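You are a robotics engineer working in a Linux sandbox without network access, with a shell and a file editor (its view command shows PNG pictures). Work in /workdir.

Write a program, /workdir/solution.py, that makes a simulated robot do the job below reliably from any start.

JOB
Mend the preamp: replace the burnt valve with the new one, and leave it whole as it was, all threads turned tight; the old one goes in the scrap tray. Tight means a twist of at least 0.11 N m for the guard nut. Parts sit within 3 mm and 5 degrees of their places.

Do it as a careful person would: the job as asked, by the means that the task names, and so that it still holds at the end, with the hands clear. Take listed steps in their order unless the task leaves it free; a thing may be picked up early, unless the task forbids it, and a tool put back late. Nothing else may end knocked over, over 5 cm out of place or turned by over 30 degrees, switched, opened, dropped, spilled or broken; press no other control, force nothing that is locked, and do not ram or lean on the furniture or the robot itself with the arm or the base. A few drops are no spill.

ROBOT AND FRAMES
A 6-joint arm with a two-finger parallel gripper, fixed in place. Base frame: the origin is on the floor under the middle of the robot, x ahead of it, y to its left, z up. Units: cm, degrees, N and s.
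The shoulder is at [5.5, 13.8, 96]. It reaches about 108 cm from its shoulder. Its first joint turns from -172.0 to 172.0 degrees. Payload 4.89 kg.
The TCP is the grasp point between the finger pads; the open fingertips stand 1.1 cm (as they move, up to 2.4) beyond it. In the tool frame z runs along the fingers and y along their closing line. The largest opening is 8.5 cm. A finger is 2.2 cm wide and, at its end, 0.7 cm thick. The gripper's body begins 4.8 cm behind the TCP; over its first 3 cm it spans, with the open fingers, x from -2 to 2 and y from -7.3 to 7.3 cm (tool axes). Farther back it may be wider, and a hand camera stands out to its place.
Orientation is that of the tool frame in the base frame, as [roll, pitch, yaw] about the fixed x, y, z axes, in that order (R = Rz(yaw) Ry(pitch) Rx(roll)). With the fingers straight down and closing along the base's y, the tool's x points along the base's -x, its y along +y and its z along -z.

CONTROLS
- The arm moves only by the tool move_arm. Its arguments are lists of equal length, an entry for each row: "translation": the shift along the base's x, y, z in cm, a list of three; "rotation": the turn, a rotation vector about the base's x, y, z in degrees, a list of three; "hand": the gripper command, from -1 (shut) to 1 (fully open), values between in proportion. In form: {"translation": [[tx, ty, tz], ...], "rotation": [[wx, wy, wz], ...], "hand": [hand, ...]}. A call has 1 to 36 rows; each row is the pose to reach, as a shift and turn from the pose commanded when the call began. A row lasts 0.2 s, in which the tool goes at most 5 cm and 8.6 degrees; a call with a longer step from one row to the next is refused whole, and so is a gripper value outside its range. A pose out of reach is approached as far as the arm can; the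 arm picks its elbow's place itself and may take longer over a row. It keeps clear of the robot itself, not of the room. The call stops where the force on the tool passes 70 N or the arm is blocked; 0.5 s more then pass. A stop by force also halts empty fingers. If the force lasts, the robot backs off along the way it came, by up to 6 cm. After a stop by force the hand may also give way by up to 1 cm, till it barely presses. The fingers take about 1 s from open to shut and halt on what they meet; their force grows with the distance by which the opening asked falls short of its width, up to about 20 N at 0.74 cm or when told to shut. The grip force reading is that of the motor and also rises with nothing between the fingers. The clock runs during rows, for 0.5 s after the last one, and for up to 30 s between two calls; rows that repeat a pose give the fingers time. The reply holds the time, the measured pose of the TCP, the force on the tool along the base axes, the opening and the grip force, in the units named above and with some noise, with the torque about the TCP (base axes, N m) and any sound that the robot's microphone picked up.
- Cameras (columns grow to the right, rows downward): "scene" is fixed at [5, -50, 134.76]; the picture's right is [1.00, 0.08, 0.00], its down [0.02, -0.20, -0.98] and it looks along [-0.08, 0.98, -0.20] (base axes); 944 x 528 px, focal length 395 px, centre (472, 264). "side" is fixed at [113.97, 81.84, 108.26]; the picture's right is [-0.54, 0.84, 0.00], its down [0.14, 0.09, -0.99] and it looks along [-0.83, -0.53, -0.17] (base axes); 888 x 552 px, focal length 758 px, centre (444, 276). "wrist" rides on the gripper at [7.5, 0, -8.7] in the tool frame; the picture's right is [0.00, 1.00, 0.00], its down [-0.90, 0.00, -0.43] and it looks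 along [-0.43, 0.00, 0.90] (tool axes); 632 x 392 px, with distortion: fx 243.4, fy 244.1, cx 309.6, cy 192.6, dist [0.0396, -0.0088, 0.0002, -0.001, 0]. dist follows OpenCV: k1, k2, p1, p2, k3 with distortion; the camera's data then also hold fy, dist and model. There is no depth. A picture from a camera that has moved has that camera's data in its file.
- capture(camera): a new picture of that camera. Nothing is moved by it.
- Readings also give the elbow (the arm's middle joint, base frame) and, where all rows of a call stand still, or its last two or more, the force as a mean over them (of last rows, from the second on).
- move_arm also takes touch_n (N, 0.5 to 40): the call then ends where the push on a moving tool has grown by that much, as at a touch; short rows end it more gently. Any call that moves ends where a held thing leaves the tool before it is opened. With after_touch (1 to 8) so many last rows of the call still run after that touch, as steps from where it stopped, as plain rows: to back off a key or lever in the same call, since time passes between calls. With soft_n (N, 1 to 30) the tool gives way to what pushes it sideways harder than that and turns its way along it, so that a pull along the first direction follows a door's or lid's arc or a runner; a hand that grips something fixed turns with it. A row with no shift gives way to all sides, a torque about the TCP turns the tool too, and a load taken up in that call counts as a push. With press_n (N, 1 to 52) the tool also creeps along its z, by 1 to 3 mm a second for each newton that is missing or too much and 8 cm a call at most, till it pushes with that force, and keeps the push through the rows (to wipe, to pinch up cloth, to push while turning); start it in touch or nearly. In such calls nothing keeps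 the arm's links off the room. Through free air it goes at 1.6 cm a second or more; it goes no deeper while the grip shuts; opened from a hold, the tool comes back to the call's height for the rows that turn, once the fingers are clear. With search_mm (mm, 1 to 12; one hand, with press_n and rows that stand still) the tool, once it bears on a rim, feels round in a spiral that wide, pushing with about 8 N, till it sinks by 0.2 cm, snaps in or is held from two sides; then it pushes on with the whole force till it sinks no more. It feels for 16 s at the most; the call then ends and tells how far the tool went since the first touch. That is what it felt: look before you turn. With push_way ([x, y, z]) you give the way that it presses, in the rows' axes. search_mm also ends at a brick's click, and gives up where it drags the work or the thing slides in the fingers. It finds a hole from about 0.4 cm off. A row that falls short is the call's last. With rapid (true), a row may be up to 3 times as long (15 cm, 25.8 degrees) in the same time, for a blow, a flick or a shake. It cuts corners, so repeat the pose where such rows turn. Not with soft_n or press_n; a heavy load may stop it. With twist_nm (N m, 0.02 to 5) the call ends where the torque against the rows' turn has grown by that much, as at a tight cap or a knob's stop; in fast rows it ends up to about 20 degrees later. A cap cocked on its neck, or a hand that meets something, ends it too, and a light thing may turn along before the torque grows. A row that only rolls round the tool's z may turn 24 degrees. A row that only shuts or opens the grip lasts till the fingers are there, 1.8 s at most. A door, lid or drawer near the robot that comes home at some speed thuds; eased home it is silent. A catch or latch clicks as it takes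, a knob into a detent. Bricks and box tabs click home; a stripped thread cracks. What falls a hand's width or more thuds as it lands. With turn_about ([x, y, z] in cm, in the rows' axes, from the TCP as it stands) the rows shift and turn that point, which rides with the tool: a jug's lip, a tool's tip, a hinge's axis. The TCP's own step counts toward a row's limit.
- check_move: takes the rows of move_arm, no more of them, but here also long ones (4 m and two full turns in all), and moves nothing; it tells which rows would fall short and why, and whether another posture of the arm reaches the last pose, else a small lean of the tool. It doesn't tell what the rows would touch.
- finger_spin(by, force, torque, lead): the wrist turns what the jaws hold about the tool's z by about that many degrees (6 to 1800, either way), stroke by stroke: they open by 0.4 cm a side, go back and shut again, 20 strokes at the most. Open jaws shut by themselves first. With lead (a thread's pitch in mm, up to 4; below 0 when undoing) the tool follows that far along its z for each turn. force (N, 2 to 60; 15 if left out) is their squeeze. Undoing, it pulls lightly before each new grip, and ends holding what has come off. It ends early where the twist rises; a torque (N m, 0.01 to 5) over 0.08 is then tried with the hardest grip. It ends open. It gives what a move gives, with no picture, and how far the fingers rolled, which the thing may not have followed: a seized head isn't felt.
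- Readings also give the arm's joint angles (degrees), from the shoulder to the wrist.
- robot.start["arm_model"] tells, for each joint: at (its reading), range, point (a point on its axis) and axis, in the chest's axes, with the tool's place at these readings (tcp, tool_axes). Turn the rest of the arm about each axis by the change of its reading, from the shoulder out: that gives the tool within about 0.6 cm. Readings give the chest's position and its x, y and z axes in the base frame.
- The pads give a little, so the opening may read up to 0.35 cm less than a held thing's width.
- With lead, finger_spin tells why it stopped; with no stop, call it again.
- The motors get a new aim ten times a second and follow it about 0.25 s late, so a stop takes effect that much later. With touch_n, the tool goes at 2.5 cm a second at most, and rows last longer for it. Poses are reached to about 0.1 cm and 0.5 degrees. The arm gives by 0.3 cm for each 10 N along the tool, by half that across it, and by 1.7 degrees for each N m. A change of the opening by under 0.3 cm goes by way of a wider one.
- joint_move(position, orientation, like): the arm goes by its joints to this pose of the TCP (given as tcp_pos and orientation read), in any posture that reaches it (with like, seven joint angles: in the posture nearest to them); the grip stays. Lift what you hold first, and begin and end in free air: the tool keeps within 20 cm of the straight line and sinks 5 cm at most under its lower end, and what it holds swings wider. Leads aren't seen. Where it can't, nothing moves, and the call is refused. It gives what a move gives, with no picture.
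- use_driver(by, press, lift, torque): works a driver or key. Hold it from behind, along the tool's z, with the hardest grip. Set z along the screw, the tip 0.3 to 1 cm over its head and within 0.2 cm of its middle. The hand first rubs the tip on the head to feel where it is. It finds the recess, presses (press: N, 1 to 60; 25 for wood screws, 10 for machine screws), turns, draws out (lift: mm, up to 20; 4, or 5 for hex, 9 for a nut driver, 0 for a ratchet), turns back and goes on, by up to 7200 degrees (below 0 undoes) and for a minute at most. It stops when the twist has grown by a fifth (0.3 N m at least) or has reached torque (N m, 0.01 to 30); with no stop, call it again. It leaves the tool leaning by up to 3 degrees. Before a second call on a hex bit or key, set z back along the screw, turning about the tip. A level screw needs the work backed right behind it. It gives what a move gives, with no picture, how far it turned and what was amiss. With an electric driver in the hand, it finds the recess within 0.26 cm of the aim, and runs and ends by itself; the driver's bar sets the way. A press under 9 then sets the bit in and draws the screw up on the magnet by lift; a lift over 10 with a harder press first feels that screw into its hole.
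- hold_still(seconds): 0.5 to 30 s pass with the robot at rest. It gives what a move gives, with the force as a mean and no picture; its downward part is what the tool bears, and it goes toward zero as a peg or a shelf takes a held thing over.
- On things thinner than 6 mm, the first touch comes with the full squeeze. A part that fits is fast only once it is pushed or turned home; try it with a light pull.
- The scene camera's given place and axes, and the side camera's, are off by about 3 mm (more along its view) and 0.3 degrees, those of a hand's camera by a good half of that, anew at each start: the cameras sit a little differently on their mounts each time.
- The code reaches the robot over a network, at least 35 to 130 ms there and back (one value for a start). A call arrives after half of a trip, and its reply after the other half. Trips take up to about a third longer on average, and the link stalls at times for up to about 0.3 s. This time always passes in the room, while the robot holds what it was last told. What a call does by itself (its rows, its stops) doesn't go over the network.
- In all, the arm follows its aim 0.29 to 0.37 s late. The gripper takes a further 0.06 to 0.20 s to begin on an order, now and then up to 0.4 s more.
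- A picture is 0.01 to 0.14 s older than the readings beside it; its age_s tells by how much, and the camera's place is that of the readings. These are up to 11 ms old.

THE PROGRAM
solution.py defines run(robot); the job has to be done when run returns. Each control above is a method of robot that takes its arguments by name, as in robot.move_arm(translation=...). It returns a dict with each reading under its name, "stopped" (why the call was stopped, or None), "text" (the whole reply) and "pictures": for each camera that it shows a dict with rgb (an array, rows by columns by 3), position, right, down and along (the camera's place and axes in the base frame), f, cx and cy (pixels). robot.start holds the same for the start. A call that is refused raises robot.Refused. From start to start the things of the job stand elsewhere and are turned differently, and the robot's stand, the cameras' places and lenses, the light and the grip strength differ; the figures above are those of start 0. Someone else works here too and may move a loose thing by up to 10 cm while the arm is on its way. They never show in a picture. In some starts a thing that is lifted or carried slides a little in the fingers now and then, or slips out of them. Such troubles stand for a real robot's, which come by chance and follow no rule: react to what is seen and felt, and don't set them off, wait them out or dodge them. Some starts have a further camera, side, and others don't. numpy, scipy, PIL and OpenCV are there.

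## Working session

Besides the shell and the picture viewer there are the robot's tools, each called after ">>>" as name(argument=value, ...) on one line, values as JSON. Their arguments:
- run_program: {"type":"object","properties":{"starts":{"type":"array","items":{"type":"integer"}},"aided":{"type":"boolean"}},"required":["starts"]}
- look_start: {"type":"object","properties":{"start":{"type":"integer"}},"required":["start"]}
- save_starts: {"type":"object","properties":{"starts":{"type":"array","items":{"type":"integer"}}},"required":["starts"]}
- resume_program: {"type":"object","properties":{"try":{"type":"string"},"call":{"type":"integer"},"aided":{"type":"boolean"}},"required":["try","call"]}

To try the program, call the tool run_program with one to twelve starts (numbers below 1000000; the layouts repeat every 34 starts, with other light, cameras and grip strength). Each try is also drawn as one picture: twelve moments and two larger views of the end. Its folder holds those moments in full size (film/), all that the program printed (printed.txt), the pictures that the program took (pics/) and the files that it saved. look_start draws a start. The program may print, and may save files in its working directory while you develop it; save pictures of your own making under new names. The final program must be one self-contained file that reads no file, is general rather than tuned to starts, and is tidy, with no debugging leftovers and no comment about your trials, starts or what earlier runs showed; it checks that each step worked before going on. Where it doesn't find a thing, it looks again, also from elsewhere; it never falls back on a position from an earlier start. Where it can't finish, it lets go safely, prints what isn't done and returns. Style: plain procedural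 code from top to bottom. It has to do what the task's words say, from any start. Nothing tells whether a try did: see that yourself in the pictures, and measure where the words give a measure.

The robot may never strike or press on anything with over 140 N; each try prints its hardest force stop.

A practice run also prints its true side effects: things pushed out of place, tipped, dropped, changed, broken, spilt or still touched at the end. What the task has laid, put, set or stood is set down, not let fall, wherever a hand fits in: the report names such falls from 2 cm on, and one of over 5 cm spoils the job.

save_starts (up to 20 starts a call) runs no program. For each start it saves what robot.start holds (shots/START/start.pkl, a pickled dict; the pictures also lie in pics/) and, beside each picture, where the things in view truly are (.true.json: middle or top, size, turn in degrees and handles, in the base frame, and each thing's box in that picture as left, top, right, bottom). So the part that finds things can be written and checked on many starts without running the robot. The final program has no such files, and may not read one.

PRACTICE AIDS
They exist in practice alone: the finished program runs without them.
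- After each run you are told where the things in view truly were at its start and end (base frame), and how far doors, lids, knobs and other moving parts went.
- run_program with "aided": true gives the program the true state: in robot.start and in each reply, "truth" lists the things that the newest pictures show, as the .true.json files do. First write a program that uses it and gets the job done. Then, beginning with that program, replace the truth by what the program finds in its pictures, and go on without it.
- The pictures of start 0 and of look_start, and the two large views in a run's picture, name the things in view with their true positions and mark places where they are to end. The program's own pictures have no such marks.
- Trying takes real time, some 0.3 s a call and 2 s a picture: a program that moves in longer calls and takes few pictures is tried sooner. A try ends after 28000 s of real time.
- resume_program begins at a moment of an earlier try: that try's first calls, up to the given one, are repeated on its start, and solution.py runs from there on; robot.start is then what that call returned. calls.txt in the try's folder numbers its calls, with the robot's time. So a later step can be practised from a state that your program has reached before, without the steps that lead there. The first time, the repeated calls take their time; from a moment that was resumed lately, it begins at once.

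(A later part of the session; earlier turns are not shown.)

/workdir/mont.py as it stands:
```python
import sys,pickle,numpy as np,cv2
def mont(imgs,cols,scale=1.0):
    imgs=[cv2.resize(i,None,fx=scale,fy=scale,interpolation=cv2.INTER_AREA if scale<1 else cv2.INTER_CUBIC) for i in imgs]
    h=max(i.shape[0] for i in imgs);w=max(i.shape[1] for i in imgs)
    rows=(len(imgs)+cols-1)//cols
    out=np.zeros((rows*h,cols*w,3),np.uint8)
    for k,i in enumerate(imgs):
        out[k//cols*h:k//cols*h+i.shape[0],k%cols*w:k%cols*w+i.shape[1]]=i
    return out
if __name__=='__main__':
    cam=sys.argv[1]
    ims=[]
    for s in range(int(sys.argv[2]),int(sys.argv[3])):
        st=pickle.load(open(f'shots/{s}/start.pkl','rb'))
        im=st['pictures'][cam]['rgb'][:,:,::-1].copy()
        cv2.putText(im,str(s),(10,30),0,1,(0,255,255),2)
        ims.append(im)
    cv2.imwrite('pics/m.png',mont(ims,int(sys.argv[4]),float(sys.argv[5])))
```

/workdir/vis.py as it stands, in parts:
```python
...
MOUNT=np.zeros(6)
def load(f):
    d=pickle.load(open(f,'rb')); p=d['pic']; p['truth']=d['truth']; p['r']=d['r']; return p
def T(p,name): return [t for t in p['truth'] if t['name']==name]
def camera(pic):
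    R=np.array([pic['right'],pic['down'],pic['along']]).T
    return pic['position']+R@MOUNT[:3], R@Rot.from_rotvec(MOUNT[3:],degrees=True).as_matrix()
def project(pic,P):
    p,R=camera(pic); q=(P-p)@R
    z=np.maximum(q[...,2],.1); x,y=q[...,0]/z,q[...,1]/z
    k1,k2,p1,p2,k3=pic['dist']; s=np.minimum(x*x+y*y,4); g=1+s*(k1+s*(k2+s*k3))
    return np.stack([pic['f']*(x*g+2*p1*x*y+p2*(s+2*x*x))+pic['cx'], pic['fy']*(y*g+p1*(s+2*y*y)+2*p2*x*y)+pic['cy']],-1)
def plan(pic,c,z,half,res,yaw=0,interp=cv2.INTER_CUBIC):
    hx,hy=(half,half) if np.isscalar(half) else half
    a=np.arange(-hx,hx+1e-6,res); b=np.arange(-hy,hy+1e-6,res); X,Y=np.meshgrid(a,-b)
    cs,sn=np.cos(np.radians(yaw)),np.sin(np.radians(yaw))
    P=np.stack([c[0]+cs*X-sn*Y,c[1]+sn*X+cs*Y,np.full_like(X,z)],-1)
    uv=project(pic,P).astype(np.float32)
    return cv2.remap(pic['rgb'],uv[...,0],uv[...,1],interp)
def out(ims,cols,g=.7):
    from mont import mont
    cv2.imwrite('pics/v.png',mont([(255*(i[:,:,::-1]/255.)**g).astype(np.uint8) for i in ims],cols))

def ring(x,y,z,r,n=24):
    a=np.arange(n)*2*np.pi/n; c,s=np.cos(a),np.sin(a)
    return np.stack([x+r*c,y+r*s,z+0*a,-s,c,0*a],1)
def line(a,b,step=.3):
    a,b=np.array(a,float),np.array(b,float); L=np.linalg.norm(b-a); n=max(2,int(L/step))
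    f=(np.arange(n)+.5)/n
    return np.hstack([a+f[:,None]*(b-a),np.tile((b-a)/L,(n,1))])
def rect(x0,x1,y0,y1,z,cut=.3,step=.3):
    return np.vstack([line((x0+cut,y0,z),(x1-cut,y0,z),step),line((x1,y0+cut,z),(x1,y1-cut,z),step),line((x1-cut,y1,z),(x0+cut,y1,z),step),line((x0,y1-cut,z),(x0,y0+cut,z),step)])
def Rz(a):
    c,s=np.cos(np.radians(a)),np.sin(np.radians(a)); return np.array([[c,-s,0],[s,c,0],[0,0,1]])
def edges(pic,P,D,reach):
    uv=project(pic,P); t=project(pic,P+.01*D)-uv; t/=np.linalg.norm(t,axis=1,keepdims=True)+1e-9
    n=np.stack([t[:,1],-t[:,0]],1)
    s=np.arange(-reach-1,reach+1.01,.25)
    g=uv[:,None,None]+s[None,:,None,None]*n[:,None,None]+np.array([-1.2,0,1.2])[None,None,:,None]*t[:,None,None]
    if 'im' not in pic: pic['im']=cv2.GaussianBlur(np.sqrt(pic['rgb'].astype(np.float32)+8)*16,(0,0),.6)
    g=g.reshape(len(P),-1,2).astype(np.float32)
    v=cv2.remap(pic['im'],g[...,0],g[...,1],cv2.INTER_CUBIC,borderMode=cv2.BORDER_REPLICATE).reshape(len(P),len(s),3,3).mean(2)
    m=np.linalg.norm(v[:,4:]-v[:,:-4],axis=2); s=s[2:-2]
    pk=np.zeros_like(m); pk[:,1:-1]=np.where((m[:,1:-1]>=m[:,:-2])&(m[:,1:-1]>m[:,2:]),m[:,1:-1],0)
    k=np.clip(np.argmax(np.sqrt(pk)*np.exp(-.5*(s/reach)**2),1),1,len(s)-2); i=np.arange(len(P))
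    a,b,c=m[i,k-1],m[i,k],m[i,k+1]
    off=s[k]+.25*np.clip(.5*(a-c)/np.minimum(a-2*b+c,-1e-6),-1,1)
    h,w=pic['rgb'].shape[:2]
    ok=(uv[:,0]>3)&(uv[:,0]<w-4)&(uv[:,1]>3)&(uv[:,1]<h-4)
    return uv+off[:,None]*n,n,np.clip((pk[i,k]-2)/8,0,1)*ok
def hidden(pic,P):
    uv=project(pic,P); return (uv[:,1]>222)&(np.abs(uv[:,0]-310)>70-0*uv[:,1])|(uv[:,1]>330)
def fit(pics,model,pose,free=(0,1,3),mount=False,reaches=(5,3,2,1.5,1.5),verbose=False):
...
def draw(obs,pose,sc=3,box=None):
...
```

```bash
cd /workdir; python3 - <<'E'
import re
s=open('vis.py').read()
s=s.replace("cv2.GaussianBlur(np.sqrt(pic['rgb'].astype(np.float32)+8)*16,(0,0),.6)","cv2.GaussianBlur(((pic['rgb'].astype(np.float32)+4)/255)**2.2,(0,0),.6)")
s=s.replace("s=s[2:-2]\n","s=s[2:-2]\n    m*=100/(np.linalg.norm(v,axis=2).mean(1,keepdims=True)+.005)**.55\n")
s=s.replace("np.clip((pk[i,k]-2)/8,0,1)","np.clip((pk[i,k]-.7)/3,0,1)")
open('vis.py','w').write(s)
E
cat > t3.py <<'E'
from vis import *
def closed(eye): return np.vstack([rect(-4.58,4.58,-2.39,2.39,10.5)]+[ring(x,0,11.65,.83) for x in(-3.6,3.6)])
pics=[load(f'runs/003_start0/a{k}.pkl') for k in range(9)]
for p in pics: print(p['r']['tcp_pos'],p['r']['orientation'])
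g=T(pics[0],'valve guard')[0]; q0=[*g['centre'][:2],76,g['yaw']]
use=[p for p in pics if np.linalg.norm(camera(p)[0]-g['centre'])<24 and (np.abs(project(p,np.array(g['centre']))-[310,150])<[200,100]).all()]
print(len(use))
q,sc,obs,r=fit(use,closed,q0,free=(0,1,3),mount=True,reaches=(8,6,4,3,2,1.5,1.5),verbose=True)
print(q,MOUNT,sc); np.save('pics/M0.npy',MOUNT); np.save('pics/q0.npy',q)
ims=draw(obs,q)
def grid(im,hx,hy,res):
    im=im.copy()
    for x in range(-int(hx),int(hx)+1):
        for y in range(-int(hy),int(hy)+1):
            cv2.circle(im,(round((x+hx)/res),round((hy-y)/res)),1,(0,255,0) if x and y else (0,255,255),-1)
    return im
ims=[]
for f in ('006_start0/d3','006_start0/d5','007_start0/d5','008_start0/d4','008_start0/d3','008_start0/d5'):
    p=load(f'runs/{f}.pkl'); c=q[:2]+Rz(q[3])[:2,0]*-3
    ims.append(grid(plan(p,c,79.9,(10,5),.027,q[3]),10,5,.027))
out(ims,2)
E
python3 t3.py
```

```text
[65.02, 42.06, 111.9] [-180.0, -0.1, -145.0]
[61.29, 43.53, 96.46] [-179.9, -0.1, -168.9]
[61.2, 43.38, 90.46] [-179.9, -0.1, -168.8]
[61.93, 39.79, 90.49] [180.0, 0.0, -168.8]
[71.79, 38.98, 94.94] [180.0, -0.2, -149.0]
[71.91, 39.06, 92.97] [179.9, -0.1, -59.1]
[71.93, 39.26, 84.81] [179.9, -0.1, -59.2]
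[49.89, 40.96, 90.02] [180.0, 30.2, -168.8]
[49.89, 40.96, 90.02] [180.0, 30.2, -168.8]
4
[ 60.78099568  43.57862667  76.         -79.36464337] [ 0.56707283 -0.26913605 -0.00777522  0.08126381 -0.3938646   0.98447523] 0.6809848
```

View /workdir/pics/v.png

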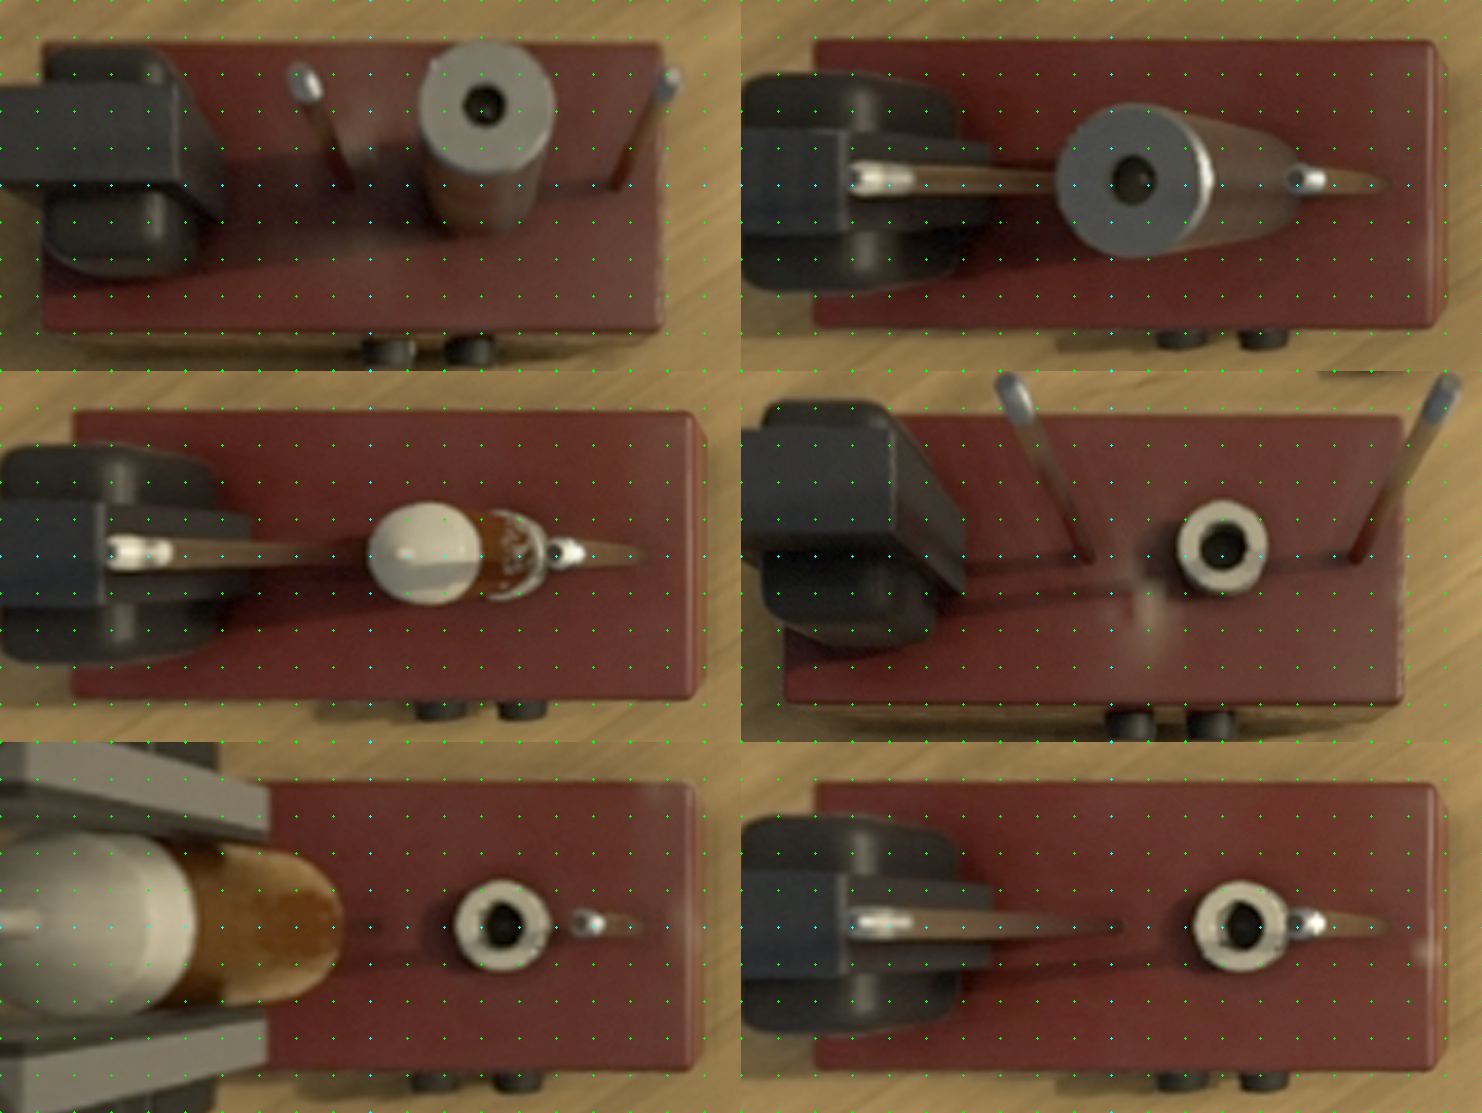

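```bash
cd /workdir; cat >> vis.py <<'E'
def rim(eye,x,y,z,r,near,n=32):
    E=ring(x,y,z,r,n); d=((eye[:2]-[x,y])@(E[:,:2]-[x,y]).T)/r-r
    return E[d>0] if near else E[d<=0]
def sides(eye,x,y,z0,z1,r,step=.25):
    d=eye[:2]-[x,y]; L=np.linalg.norm(d)
    if L<r*1.3: return np.zeros((0,6))
    a=np.arctan2(d[1],d[0]); b=np.arccos(r/L)
    return np.vstack([line((x+r*np.cos(t),y+r*np.sin(t),z0),(x+r*np.cos(t),y+r*np.sin(t),z1),step) for t in(a-b,a+b)])
def geo(sets,g0,mount=True,reaches=(6,4,3,2,1.5,1.5),free=(0,1,3),prior=None):
    # sets: list of (pics, model(eye,g,g0), pose)
    g=np.array(g0,float); poses=[np.array(s[2],float) for s in sets]; free=list(free); nf=len(free)
    for reach in reaches:
        obs=[]
        for k,(pics,model,_) in enumerate(sets):
            q=poses[k]; R=Rz(q[3])
            for p in pics:
                eye=R.T@(camera(p)[0]-q[:3]); E=model(eye,g); J=[]
                for i in range(len(g)):
                    for e in (1e-5,-1e-5):
                        h=g.copy(); h[i]+=e; F=model(eye,h)
                        if F.shape==E.shape: J.append((F-E)[:,:3]/e); break
                P=E[:,:3]@R.T+q[:3]; uv,n,w=edges(p,P,E[:,3:]@R.T,reach)
                obs.append((k,p,E,np.array(J),uv,n,w*~hidden(p,P)))
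        gc=g.copy()
        def res(x):
            dg=x[:len(g)]-gc
            if mount: MOUNT[:]=x[len(g):len(g)+6]
            r=[]
            for k,p,E,J,uv,n,w in obs:
                q=poses[k].copy(); q[free]=x[len(g)+6+k*nf:][:nf]
                r.append(w*((project(p,(E[:,:3]+np.tensordot(dg,J,1))@Rz(q[3]).T+q[:3])-uv)*n).sum(1))
            return np.concatenate(r+[x[len(g):len(g)+6]/[.2,.2,.3,.2,.2,.2]*.3,(x[:len(g)]-g0)*1.])
        sol=least_squares(res,np.r_[g,MOUNT,np.concatenate([q[free] for q in poses])],loss='cauchy',f_scale=reach/4,max_nfev=10); res(sol.x)
        g=sol.x[:len(g)]
        for k in range(len(sets)): poses[k][free]=sol.x[len(g)+6+k*nf:][:nf]
    ims=[]
    for k,p,E,J,uv,n,w in obs: ims+=draw([(p,E,uv,n,w)],poses[k])
    return g,poses,ims
E
cat > t4.py <<'E'
from vis import *
np.set_printoptions(precision=3,suppress=True)
L=lambda r,*n:[load(f'runs/{r}_start0/{k}.pkl') for k in n]
def ch(eye,g): return rect(g[0],g[1],-g[2],g[2],g[3],.5,.41)
def closed(eye,g): return np.vstack([rect(-4.58,4.58,-2.39,2.39,10.5)]+[ring(x,0,11.65,.83) for x in(-3.6,3.6)]+[ch(eye,g)])
def guard(eye,g): return np.vstack([rect(-4.58,4.58,-2.39,2.39,10.5),ch(eye,g)])
def shield(eye,g): return np.vstack([ring(0,0,g[4],g[5],32),ring(0,0,g[4],g[6],16),ch(eye,g)])
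def sock(eye,g): return np.vstack([rim(eye,0,0,g[7],g[8],False),ring(0,0,g[7],g[9],20),ch(eye,g)])
q0=[61.2,43.37,76,-79]
sets=[(L('003','a1','a2','a3'),closed,q0),(L('006','d0'),guard,q0),(L('006','d3','d4','d5','d6'),shield,q0),(L('008','d3','d4','d5','d6'),sock,q0)]
g,poses,ims=geo(sets,[-11.9,4.9,3.9,3.8,9.7,1.43,.45,4.7,1.15,.6])
print(g,poses,MOUNT); np.save('pics/M0.npy',MOUNT)
out(ims,4)
E
python3 t4.py
```

```text
[-11.918   4.761   3.949   3.871   9.677   1.372   0.49    4.678   1.096
   0.682] [array([ 61.195,  43.326,  76.   , -79.258]), array([ 61.197,  43.314,  76.   , -79.249]), array([ 61.184,  43.292,  76.   , -79.238]), array([ 61.174,  43.287,  76.   , -79.25 ])] [ 0.187  0.034  0.204 -0.048 -0.214  0.823]
```

View /workdir/pics/v.png

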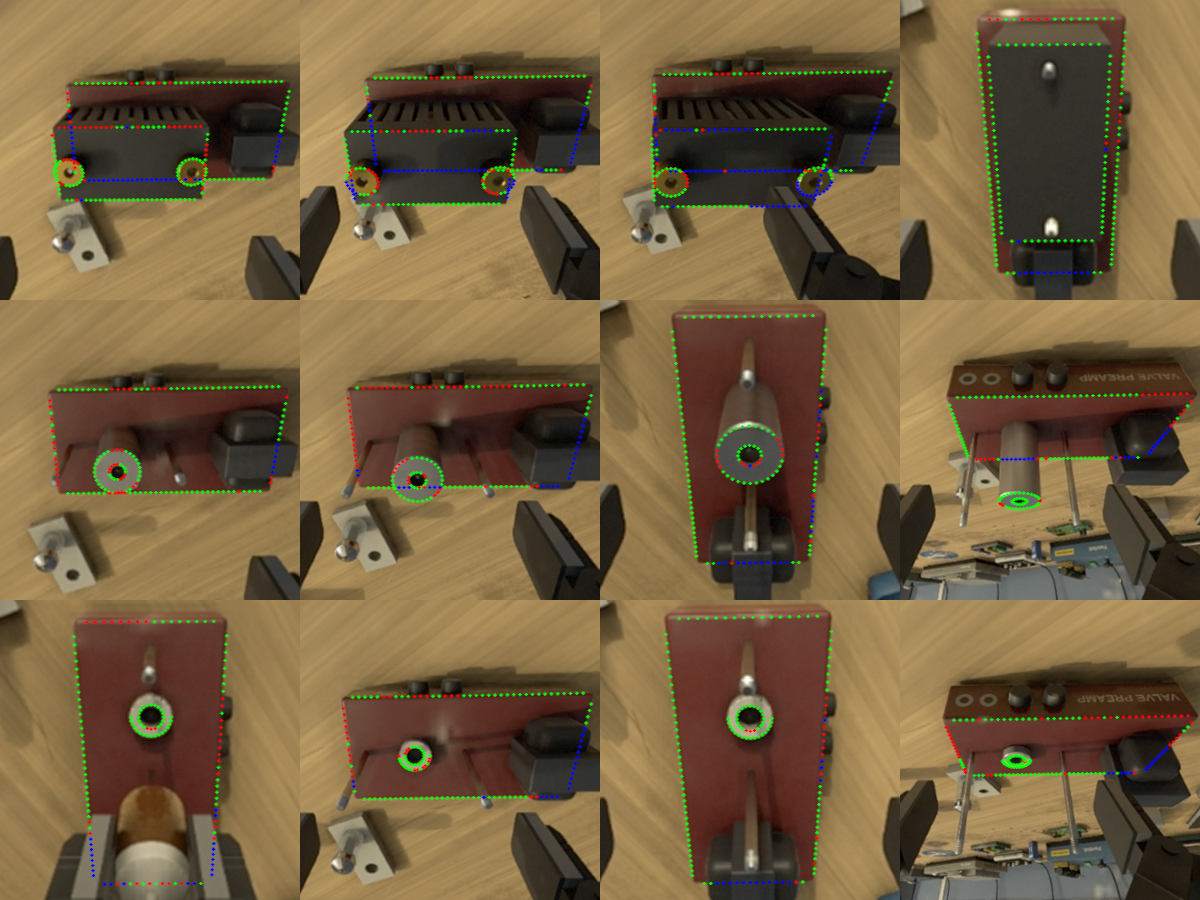

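```bash
cd /workdir; cat > t5.py <<'E'
import json,glob,numpy as np,cv2
from mont import mont
ims=[]
for s in range(20):
    K={}
    for f in glob.glob(f'shots/{s}/pics/*.true.json'):
        for t in json.load(open(f))['things']: K[t['name']]=t
    im=np.full((300,300,3),255,np.uint8); px=lambda p:(int((p[0]-20)*3),int(300-(p[1]+10)*3))
    for r in(80,88): cv2.circle(im,px((6,0)),r*3,(200,200,200))
    for n,t in K.items():
        c=t.get('centre',t.get('top'))
        if 'size' in t and 75<c[2]<88 and n not in('guard nut',) and max(t['size'])<40:
            b=cv2.boxPoints(((c[0],c[1]),tuple(t['size'][:2]),t['yaw']))
            col=(0,0,255) if 'valve' in n else (255,0,0) if 'scrap' in n else (0,0,0)
            cv2.polylines(im,[np.array([px(p) for p in b])],True,col)
        if n=='tool drawer':
            h=np.array(t['handles'][0][:2]); cv2.line(im,px(h+[-70,70]),px(h+[70,-70]),(0,150,0))
    R=lambda n:round(np.linalg.norm(np.array(K[n].get('centre',K[n].get('top'))[:2])-[6,0])) if n in K else None
    print(s,R('valve guard'),R('new valve'),R('scrap'),K['valve guard']['yaw'],K.get('new valve',{}).get('yaw'),K.get('tool drawer',{}).get('axis'))
    cv2.putText(im,str(s),(5,290),0,.8,(0,0,0),2); ims.append(im)
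cv2.imwrite('pics/v.png',mont(ims,5))
E
python3 t5.py
```

```text
0 70 77 71 -79.0 -59.0 None
1 84 78 68 -63.0 -48.0 None
2 72 72 84 -31.0 -31.0 None
3 78 74 73 -33.0 -32.0 None
4 78 90 93 -55.0 -17.0 None
5 77 81 79 -57.0 -13.0 None
6 75 75 75 -34.0 -68.0 None
7 77 88 93 -49.0 -38.0 None
8 73 86 78 -95.0 -41.0 None
9 72 82 81 -75.0 -64.0 None
10 89 94 87 -36.0 -45.0 None
11 88 66 65 -44.0 -54.0 None
12 67 73 80 -50.0 -32.0 None
13 84 86 76 1.0 -65.0 None
14 68 78 78 -45.0 -20.0 None
15 86 88 69 -24.0 -41.0 None
16 69 75 76 -46.0 -45.0 None
17 78 78 75 -37.0 -54.0 None
18 85 81 103 -60.0 -68.0 None
19 78 64 64 -51.0 -20.0 None
```

View /workdir/pics/v.png

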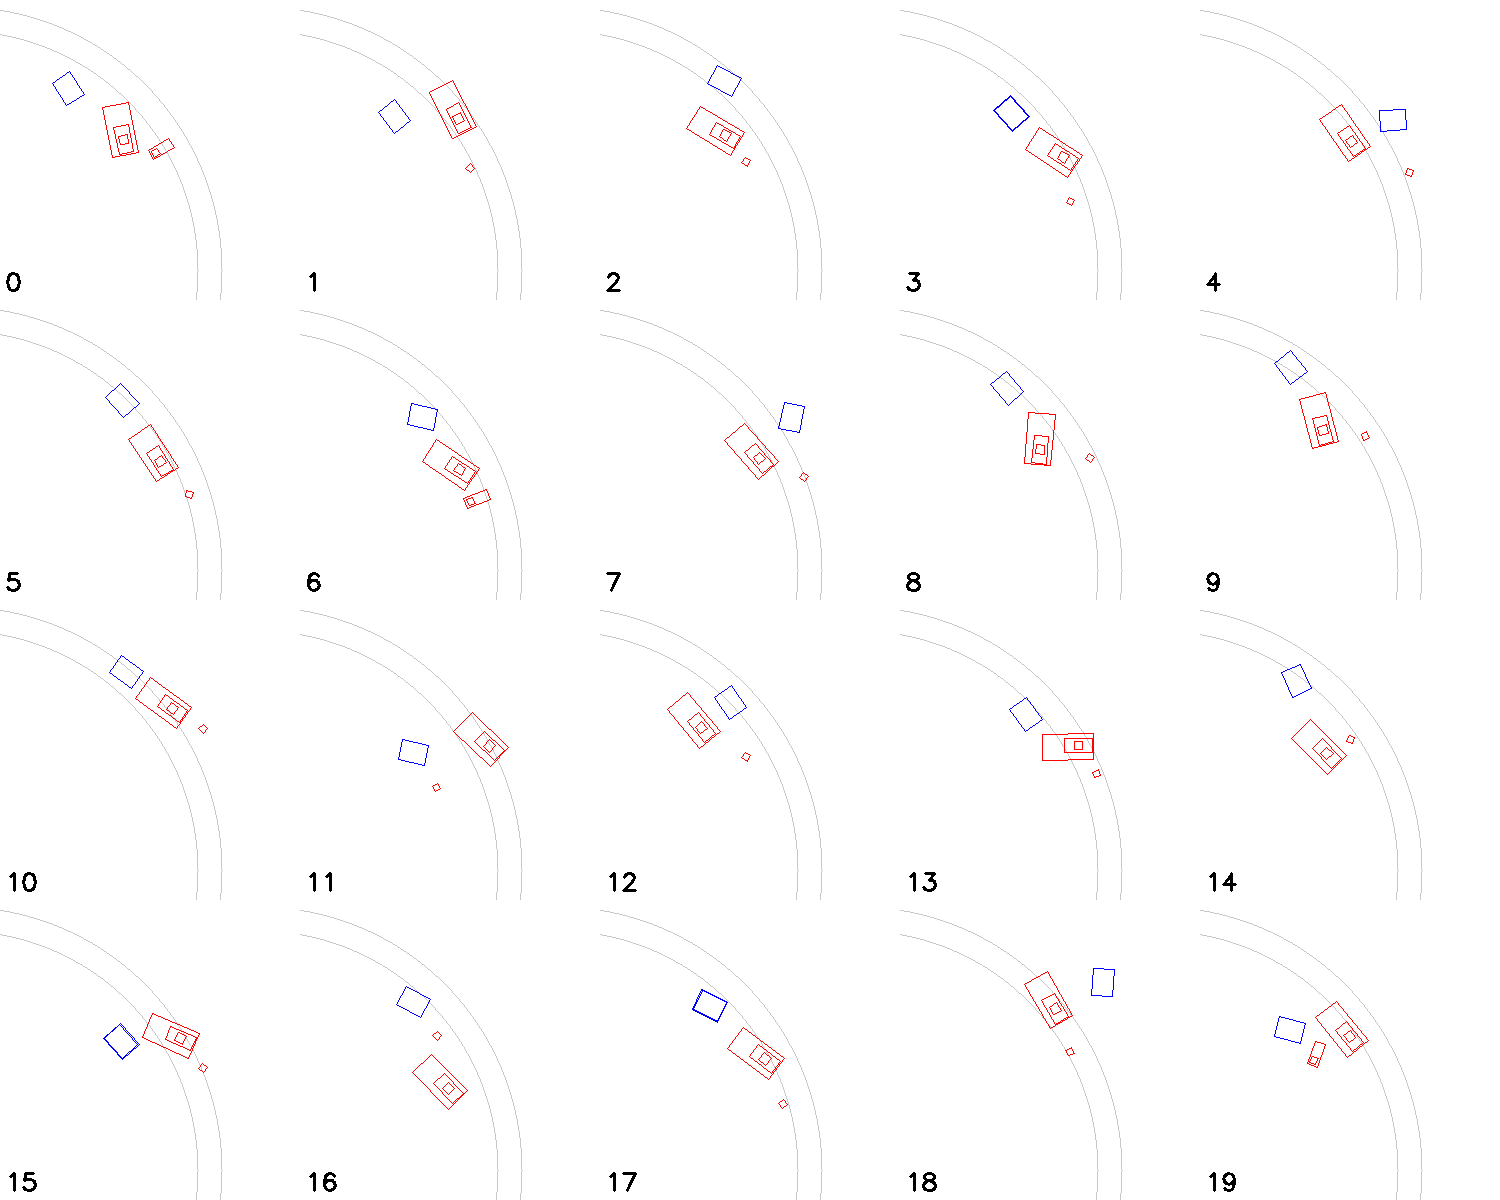

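```bash
cd /workdir; cut -c1-260 runs/017_start0/printed.txt | head -50; python3 - <<'E'
from vis import *
import pickle
ims=[]
def box(x0,x1,y0,y1,z0,z1):
    c=np.array([[x,y,z] for x in(x0,x1) for y in(y0,y1) for z in(z0,z1)],float)
    return [(c[i],c[j]) for i in range(8) for j in range(i) if (c[i]!=c[j]).sum()==1]
for s,cam in((0,'side'),(6,'side'),(9,'side'),(4,'side'),(0,'scene'),(11,'scene'),(7,'scene'),(7,'side')):
    st=pickle.load(open(f'shots/{s}/start.pkl','rb')); p=st['pictures'][cam]; p.setdefault('fy',p['f']); p.setdefault('dist',np.zeros(5))
    R=Rot.from_euler('xyz',st['orientation'],degrees=True).as_matrix(); t=np.array(st['tcp_pos'])
    c=project(p,t+[0,0,8]); k=np.linalg.norm(project(p,t+[0,0,24])-c); sc=185/k
    im=cv2.warpAffine(p['rgb'],np.array([[sc,0,185-c[0]*sc],[0,sc,185-c[1]*sc]]),(370,370),flags=cv2.INTER_CUBIC)
    for b in (box(2,10,-3,3,-13,-6.5),box(-2,2,-7.3,7.3,-8,-4.8)):
        for a,e in b:
            u=(project(p,t+np.array([a,e])@R.T)-c)*sc+185; cv2.line(im,tuple(u[0].astype(int)),tuple(u[1].astype(int)),(0,255,0),1)
    ims.append(im)
out(ims,4,.55)
E
```

```text
[179.7, 0.8, 126.2] 0.025 [0.04, 0.01, 0.04, 0.01]
[('valve preamp', [60.1, 46.7, 81.6], -79.0), ('guard nut', [61.9, 39.8, 87.1], -95.0)]
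[179.8, 0.8, 124.9] 0.04 [0.04, 0.05, 0.02, 0.05]
[('valve preamp', [60.1, 46.7, 81.6], -79.0), ('guard nut', [61.9, 39.8, 87.1], -96.0)]
[179.8, 0.8, 123.5] 0.04 [0.03, 0.05, 0.03, 0.05]
[('valve preamp', [60.1, 46.7, 81.6], -79.0), ('guard nut', [61.9, 39.8, 87.1], -96.0)]
[179.9, 0.8, 122.0] 0.048 [0.05, 0.07, 0.05, 0.02]
[('valve preamp', [60.1, 46.7, 81.6], -79.0), ('guard nut', [61.9, 39.8, 87.1], -96.0)]
[179.6, 0.8, 120.4] 0.048 [0.06, 0.04, 0.06, 0.03]
[('valve preamp', [60.1, 46.7, 81.6], -79.0), ('guard nut', [61.9, 39.8, 87.1], -97.0)]
[179.5, 0.8, 118.9] 0.06 [0.09, 0.06, 0.03, 0.06]
[('valve preamp', [60.1, 46.7, 81.6], -79.0), ('guard nut', [61.9, 39.8, 87.1], -97.0)]
[179.5, 0.8, 117.5] 0.038 [0.02, 0.01, 0.07, 0.05]
[('valve preamp', [60.1, 46.7, 81.6], -79.0), ('guard nut', [61.9, 39.8, 87.1], -97.0)]
[179.5, 0.8, 116.0] 0.022 [0.03, 0.01, 0.05, 0.0]
[('valve preamp', [60.1, 46.7, 81.6], -79.0), ('guard nut', [61.9, 39.8, 87.1], -97.0)]
# spin [120, 15, 0.8, 0.13] 1050.1 [61.87, 39.84, 89.24] [179.7, 0.8, 95.1] F [-0.09, 0.0, 0.09] T [-0.02, -0.02, 0.03] w 2.6 0.0 the twist at the wrist rose to the torque asked for {'fingers rolled': 19.0, 'strokes': 2}
[('valve preamp', [60.1, 46.7, 81.6], -79.0), ('guard nut', [61.9, 39.8, 87.1], -98.0)]
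# spin [120, 15, 0.8, 0.16] 1084.9 [61.86, 39.87, 89.21] [179.5, 1.1, 83.8] F [0.09, 0.2, -0.13] T [-0.01, -0.01, 0.01] w 2.6 0.0  {'fingers rolled': 120.0, 'strokes': 4}
[('valve preamp', [60.1, 46.7, 81.6], -79.0), ('guard nut', [61.9, 39.8, 87.1], -99.0)]
# spin [120, 15, 0.8, 0.2] 1101.5 [61.86, 39.87, 89.2] [179.3, 1.2, 84.0] F [-0.02, 0.15, -0.12] T [-0.02, 0.0, 0.02] w 2.6 0.1  {'fingers rolled': 120.0, 'strokes': 2}
[('valve preamp', [60.1, 46.7, 81.6], -79.0), ('guard nut', [61.9, 39.8, 87.1], -100.0)]
# spin [120, 15, 0.8, 0.25] 1116.8 [61.87, 39.87, 89.21] [179.7, 1.0, 84.3] F [-0.19, -0.01, 0.16] T [-0.05, 0.0, -0.01] w 2.6 0.1  {'fingers rolled': 120.0, 'strokes': 2}
[('valve preamp', [60.1, 46.7, 81.6], -79.0), ('guard nut', [61.9, 39.8, 87.1], -100.0)]
# spin [120, 15, 0.8, 0.3] 1132.2 [61.86, 39.87, 89.21] [179.5, 1.0, 84.4] F [0.06, 0.07, 0.17] T [0.01, -0.01, -0.02] w 2.6 0.1  {'fingers rolled': 120.0, 'strokes': 2}
[('valve preamp', [60.1, 46.7, 81.6], -79.0), ('guard nut', [61.9, 39.8, 87.1], -101.0)]
# spin [120, 15, 0.8, 0.4] 1147.6 [61.86, 39.89, 89.21] [179.4, 0.9, 84.7] F [0.15, -0.02, -0.08] T [-0.01, -0.01, -0.01] w 2.6 0.0  {'fingers rolled': 120.0, 'strokes': 2}
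[('valve preamp', [60.1, 46.7, 81.6], -79.0), ('guard nut', [61.9, 39.8, 87.1], -101.0)]
# spin [120, 15, 0.8, 0.6] 1163.0 [61.84, 39.81, 89.17] [179.5, 1.0, 84.9] F [0.01, 0.04, -0.08] T [0.0, 0.02, 0.01] w 2.6 0.0  {'fingers rolled': 120.0, 'strokes': 2}
[('valve preamp', [60.1, 46.7, 81.6], -79.0), ('guard nut', [61.9, 39.8, 87.1], -102.0)]
```

View /workdir/pics/v.png

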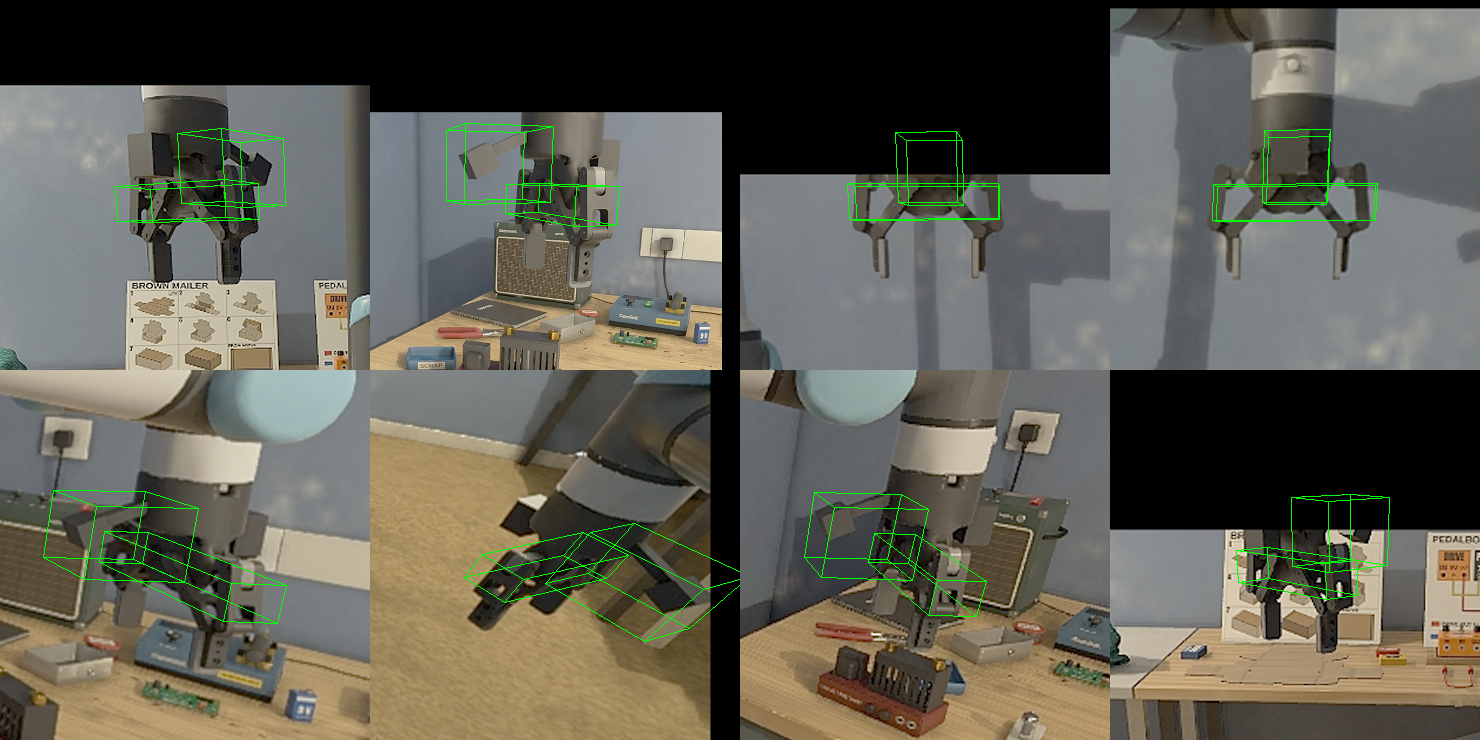

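```bash
mkdir -p /workdir/src; cd /workdir; cat > src/10_head.py <<'E'
"""Replace the burnt valve of the preamp, working from the wrist camera and from touch.

Lengths are in cm and angles in degrees. A pose is [x, y, z of the foot, yaw].
"""
import cv2
import numpy as np
from scipy.optimize import least_squares
from scipy.spatial.transform import Rotation

UP = np.array([0.0, 0.0, 1.0])
S = {}                  # the robot, its commanded pose, its last reading and what is known of the bench
MOUNT = np.zeros(6)     # correction to the wrist camera's given place and axes


class GiveUp(Exception):
    """A step could not be done."""

E
cat > src/20_arm.py <<'E'

# ---------------------------------------------------------------- the arm

def turn(vector):
    return Rotation.from_rotvec(vector, degrees=True).as_matrix()


def turn_vector(R):
    return Rotation.from_matrix(R).as_rotvec(degrees=True)


def spin_z(angle):
    c, s = np.cos(np.radians(angle)), np.sin(np.radians(angle))
    return np.array([[c, -s, 0], [s, c, 0], [0, 0, 1]])


def wrap(angle, period=360):
    return (angle + period / 2) % period - period / 2


def unit(v):
    return v / max(np.linalg.norm(v), 1e-9)


def pointing(yaw, lean=0.0):
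    """Tool axes with the fingers down; a positive lean raises the camera."""
    return spin_z(yaw) @ np.diag([-1.0, 1.0, -1.0]) @ turn([0, lean, 0])


def measured():
    r = S["reading"]
    return np.array(r["tcp_pos"], float), Rotation.from_euler("xyz", r["orientation"], degrees=True).as_matrix()


def note(reading):
    """Keep a reply, and take the measured pose as the commanded one."""
    S["reading"] = reading
    S["p"], S["R"] = measured()
    return reading


def learn_arm(start):
    """Link lengths from the arm's description."""
    model = start["arm_model"]
    point, axis = np.array(model["point"]), np.array(model["axis"])
    S["base"] = np.array(start["chest position"]) + point[0]
    S["span"] = sum(np.linalg.norm(np.cross(point[b] - point[a], axis[1])) for a, b in ((1, 3), (3, 4)))
    S["side"] = (point[6] - point[0]) @ axis[1]
    S["wrist"] = (point[4] - point[6]) @ axis[5]
    S["hand"] = (np.array(model["tcp"]) - point[5]) @ axis[6]


def posture(p, R):
    """Spare reach, first joint and last joint for a tool pose."""
    w = p - S["hand"] * R[:, 2] - S["base"]
    first = np.arctan2(w[1], w[0]) - np.arcsin(min(S["side"] / np.hypot(w[0], w[1]), 1))
    across = np.array([-np.sin(first), np.cos(first), 0])
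    back = unit(np.cross(across, R[:, 2]))
    spare = S["span"] - np.linalg.norm(w + S["wrist"] * back - S["side"] * across)
    return spare, np.degrees(first), np.degrees(np.arctan2(-back @ R[:, 1], back @ R[:, 0]))


def reachable(p, R, spare=0.5):
    left, _, last = posture(p, R)
    return left > spare and abs(last) < 168


def outward(p):
    return unit((p - S["base"]) * [1, 1, 0])


def within_reach(p, R):
    """The point, drawn toward the base as far as it lies out of reach."""
    while posture(p, R)[0] < 0.1:
        p = p - 0.05 * outward(p)
    return p


def tilt_and_yaw(p, R):
    """Split tool axes into a tilt and a yaw that the last joint can reach without passing its stop."""
    tilt = unit(np.cross(-UP, R[:, 2])) * np.degrees(np.arccos(np.clip(-R[2, 2], -1, 1)))
    level = turn(-tilt) @ R
    _, first, last = posture(p, R)
    return tilt, first - last + wrap(np.degrees(np.arctan2(-level[1, 0], -level[0, 0])) - first + last)


def send(poses, **stops):
    """One call of move_arm through these poses."""
    reading = S["robot"].move_arm(
        translation=[(p - S["p"]).tolist() for p, _ in poses],
        rotation=[turn_vector(R @ S["R"].T).tolist() for _, R in poses],
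        hand=[float(np.clip(S["width"] / 4.25 - 1, -1, 1))] * len(poses), **stops)
    note(reading)
    if not reading["stopped"] and np.linalg.norm(poses[-1][0] - S["p"]) < 0.6:
        S["p"], S["R"] = poses[-1]
    return reading


def move(p=None, R=None, step=3.5, rest=0, **stops):
    """Go straight to a pose; with touch_n, return whether something was touched on the way."""
    p = S["p"] if p is None else np.array(p, float)
    R = S["R"] if R is None else R
    p0, (tilt0, yaw0), (tilt1, yaw1) = S["p"], tilt_and_yaw(S["p"], S["R"]), tilt_and_yaw(p, R)
    angle = np.hypot(np.linalg.norm(tilt1 - tilt0), yaw1 - yaw0)
    n = int(np.ceil(max(np.linalg.norm(p - p0) / step, angle / 7.5, 1e-6)))
    poses = []
    for f in np.minimum(np.arange(1, n + rest + 1) / n, 1):
        axes = turn(tilt0 + f * (tilt1 - tilt0)) @ pointing(yaw0 + f * (yaw1 - yaw0))
        poses.append((within_reach(p0 + f * (p - p0), axes), axes))
    rows = 20 if angle > 150 else 36
    for k in range(0, len(poses), rows):
        reading = send(poses[k:k + rows], **stops)
        if reading["stopped"]:
            if "touch_n" in stops:
                return True
            raise GiveUp("the arm was stopped: " + reading["stopped"])
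    return False


def fingers(width):
    """Set the opening (0 grips) and return the opening that is reached."""
    S["width"] = width
    return send([(S["p"], S["R"])] * 3)["opening"]


def still():
    """Rest a moment and return the mean upward force on the tool."""
    reading = S["robot"].hold_still(seconds=0.5)
    S["reading"] = reading
    return reading.get("mean force", reading["force"])[2]


def settle(p, R, tolerance=0.03):
    """Go to a pose and trim the command till the measured pose agrees with it."""
    move(p, R, rest=1)
    for _ in range(8):
        at, axes = measured()
        miss, twist = p - at, turn_vector(R @ axes.T)
        if np.linalg.norm(miss[:2]) < tolerance and abs(miss[2]) < 0.1 and np.linalg.norm(twist) < 0.4:
            return
        move(S["p"] + 0.7 * miss, turn(0.6 * twist) @ S["R"], rest=1)


def safe_height():
    """Lowest height of the TCP at which the hand and its load pass over the preamp."""
    return S["bench"] + NUT_TOP + 1.2 + max(2.4, S["load_depth"])


def travel(p, R):
    """Rise to a safe height and cross over to the point above p."""
    z = max(safe_height(), p[2])
    if S["p"][2] < safe_height() - 0.3:
        move([*S["p"][:2], safe_height()], step=2)
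    move([*p[:2], z], R)

E
cat > dev/log.py <<'E'

# ---- dev logging
import pickle
def _save(tag,pic,truth):
    S['npic']=S.get('npic',0)+1
    pickle.dump(dict(pic={k:v for k,v in pic.items() if k not in('light',)},truth=truth,r={k:v for k,v in S['reading'].items() if k not in('pictures','truth')}),open(f"{S['npic']:03d}_{tag}.pkl",'wb'))
E
cat > dev/c1.py <<'E'
NUT_TOP=11.7
def snap(tag):
    q=S['robot'].capture(camera='wrist'); _save(tag,q['pictures']['wrist'],q.get('truth')); return q
def view_pose(target,yaw,ahead,z,aside=0):
    R=pointing(yaw); p=np.array([*target[:2],z])-ahead*R[:,0]+aside*R[:,1]
    t=turn(-2*np.cross(UP,outward(target)))
    while posture(p,R)[0]<.6: p,R=target+t@(p-target),t@R
    return p,R
def run(robot):
    S.update(robot=robot,width=8.5,bench=76,load_depth=0); note(robot.start); learn_arm(robot.start)
    print({k:S[k] for k in('base','span','side','wrist','hand')})
    move([*S['p'][:2],max(S['p'][2],110)]); K={}
    for b in (22,45):
        move(S['base']+spin_z(b)@[66,0,16],pointing(b,-12),rest=2); q=snap(f'survey{b}')
        print(posture(*measured()),S['reading']['joint angles'])
        for t in q['truth']: K[t['name']]=t
    g=K['valve guard']; c=np.array([*g['centre'][:2],86.5]); th=g['yaw']
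    for k,(yaw,ahead,z,aside) in enumerate([(90,6,104,0),(180,4,102,0),(180,3,92,0),(90,7.5,92,0),(90,0,93,0),(45,4,94,3),(0,3,92,0),(0,4,102,0),(135,4,94,-3)]):
        p,R=view_pose(c,th+yaw,ahead,z,aside)
        if not reachable(p,R): print('skip',k); continue
        move(p,R,rest=2); snap(f'k{k}'); print(k,(measured()[0]-p).round(2),np.round(posture(*measured()),1),S['reading']['joint angles'])
    # servo descent test in free air
    for rep in range(3):
        p=c+[0,0,7.5]; p=within_reach(p,pointing(th+180*(rep%2)))-.3*outward(p); R=pointing(th+180*(rep%2))
        move(p+[1,1,1],R); move(p,R); E=[]
        for k in range(10):
            at,axes=measured(); miss=(p-at)*[1,1,0]; tw=turn_vector(R@axes.T); E.append((round(np.linalg.norm(miss),2),round(np.linalg.norm(tw),1),round(at[2],2)))
            move(S['p']+.7*miss-.2*UP,turn(.5*tw)@S['R'],step=.1,touch_n=3)
        print('servo',S['reading']['t'],' '.join(f'{a}/{b}/{z}' for a,b,z in E))
E
cat src/10_head.py src/20_arm.py dev/log.py dev/c1.py > solution.py
```

```text
(no output)
```

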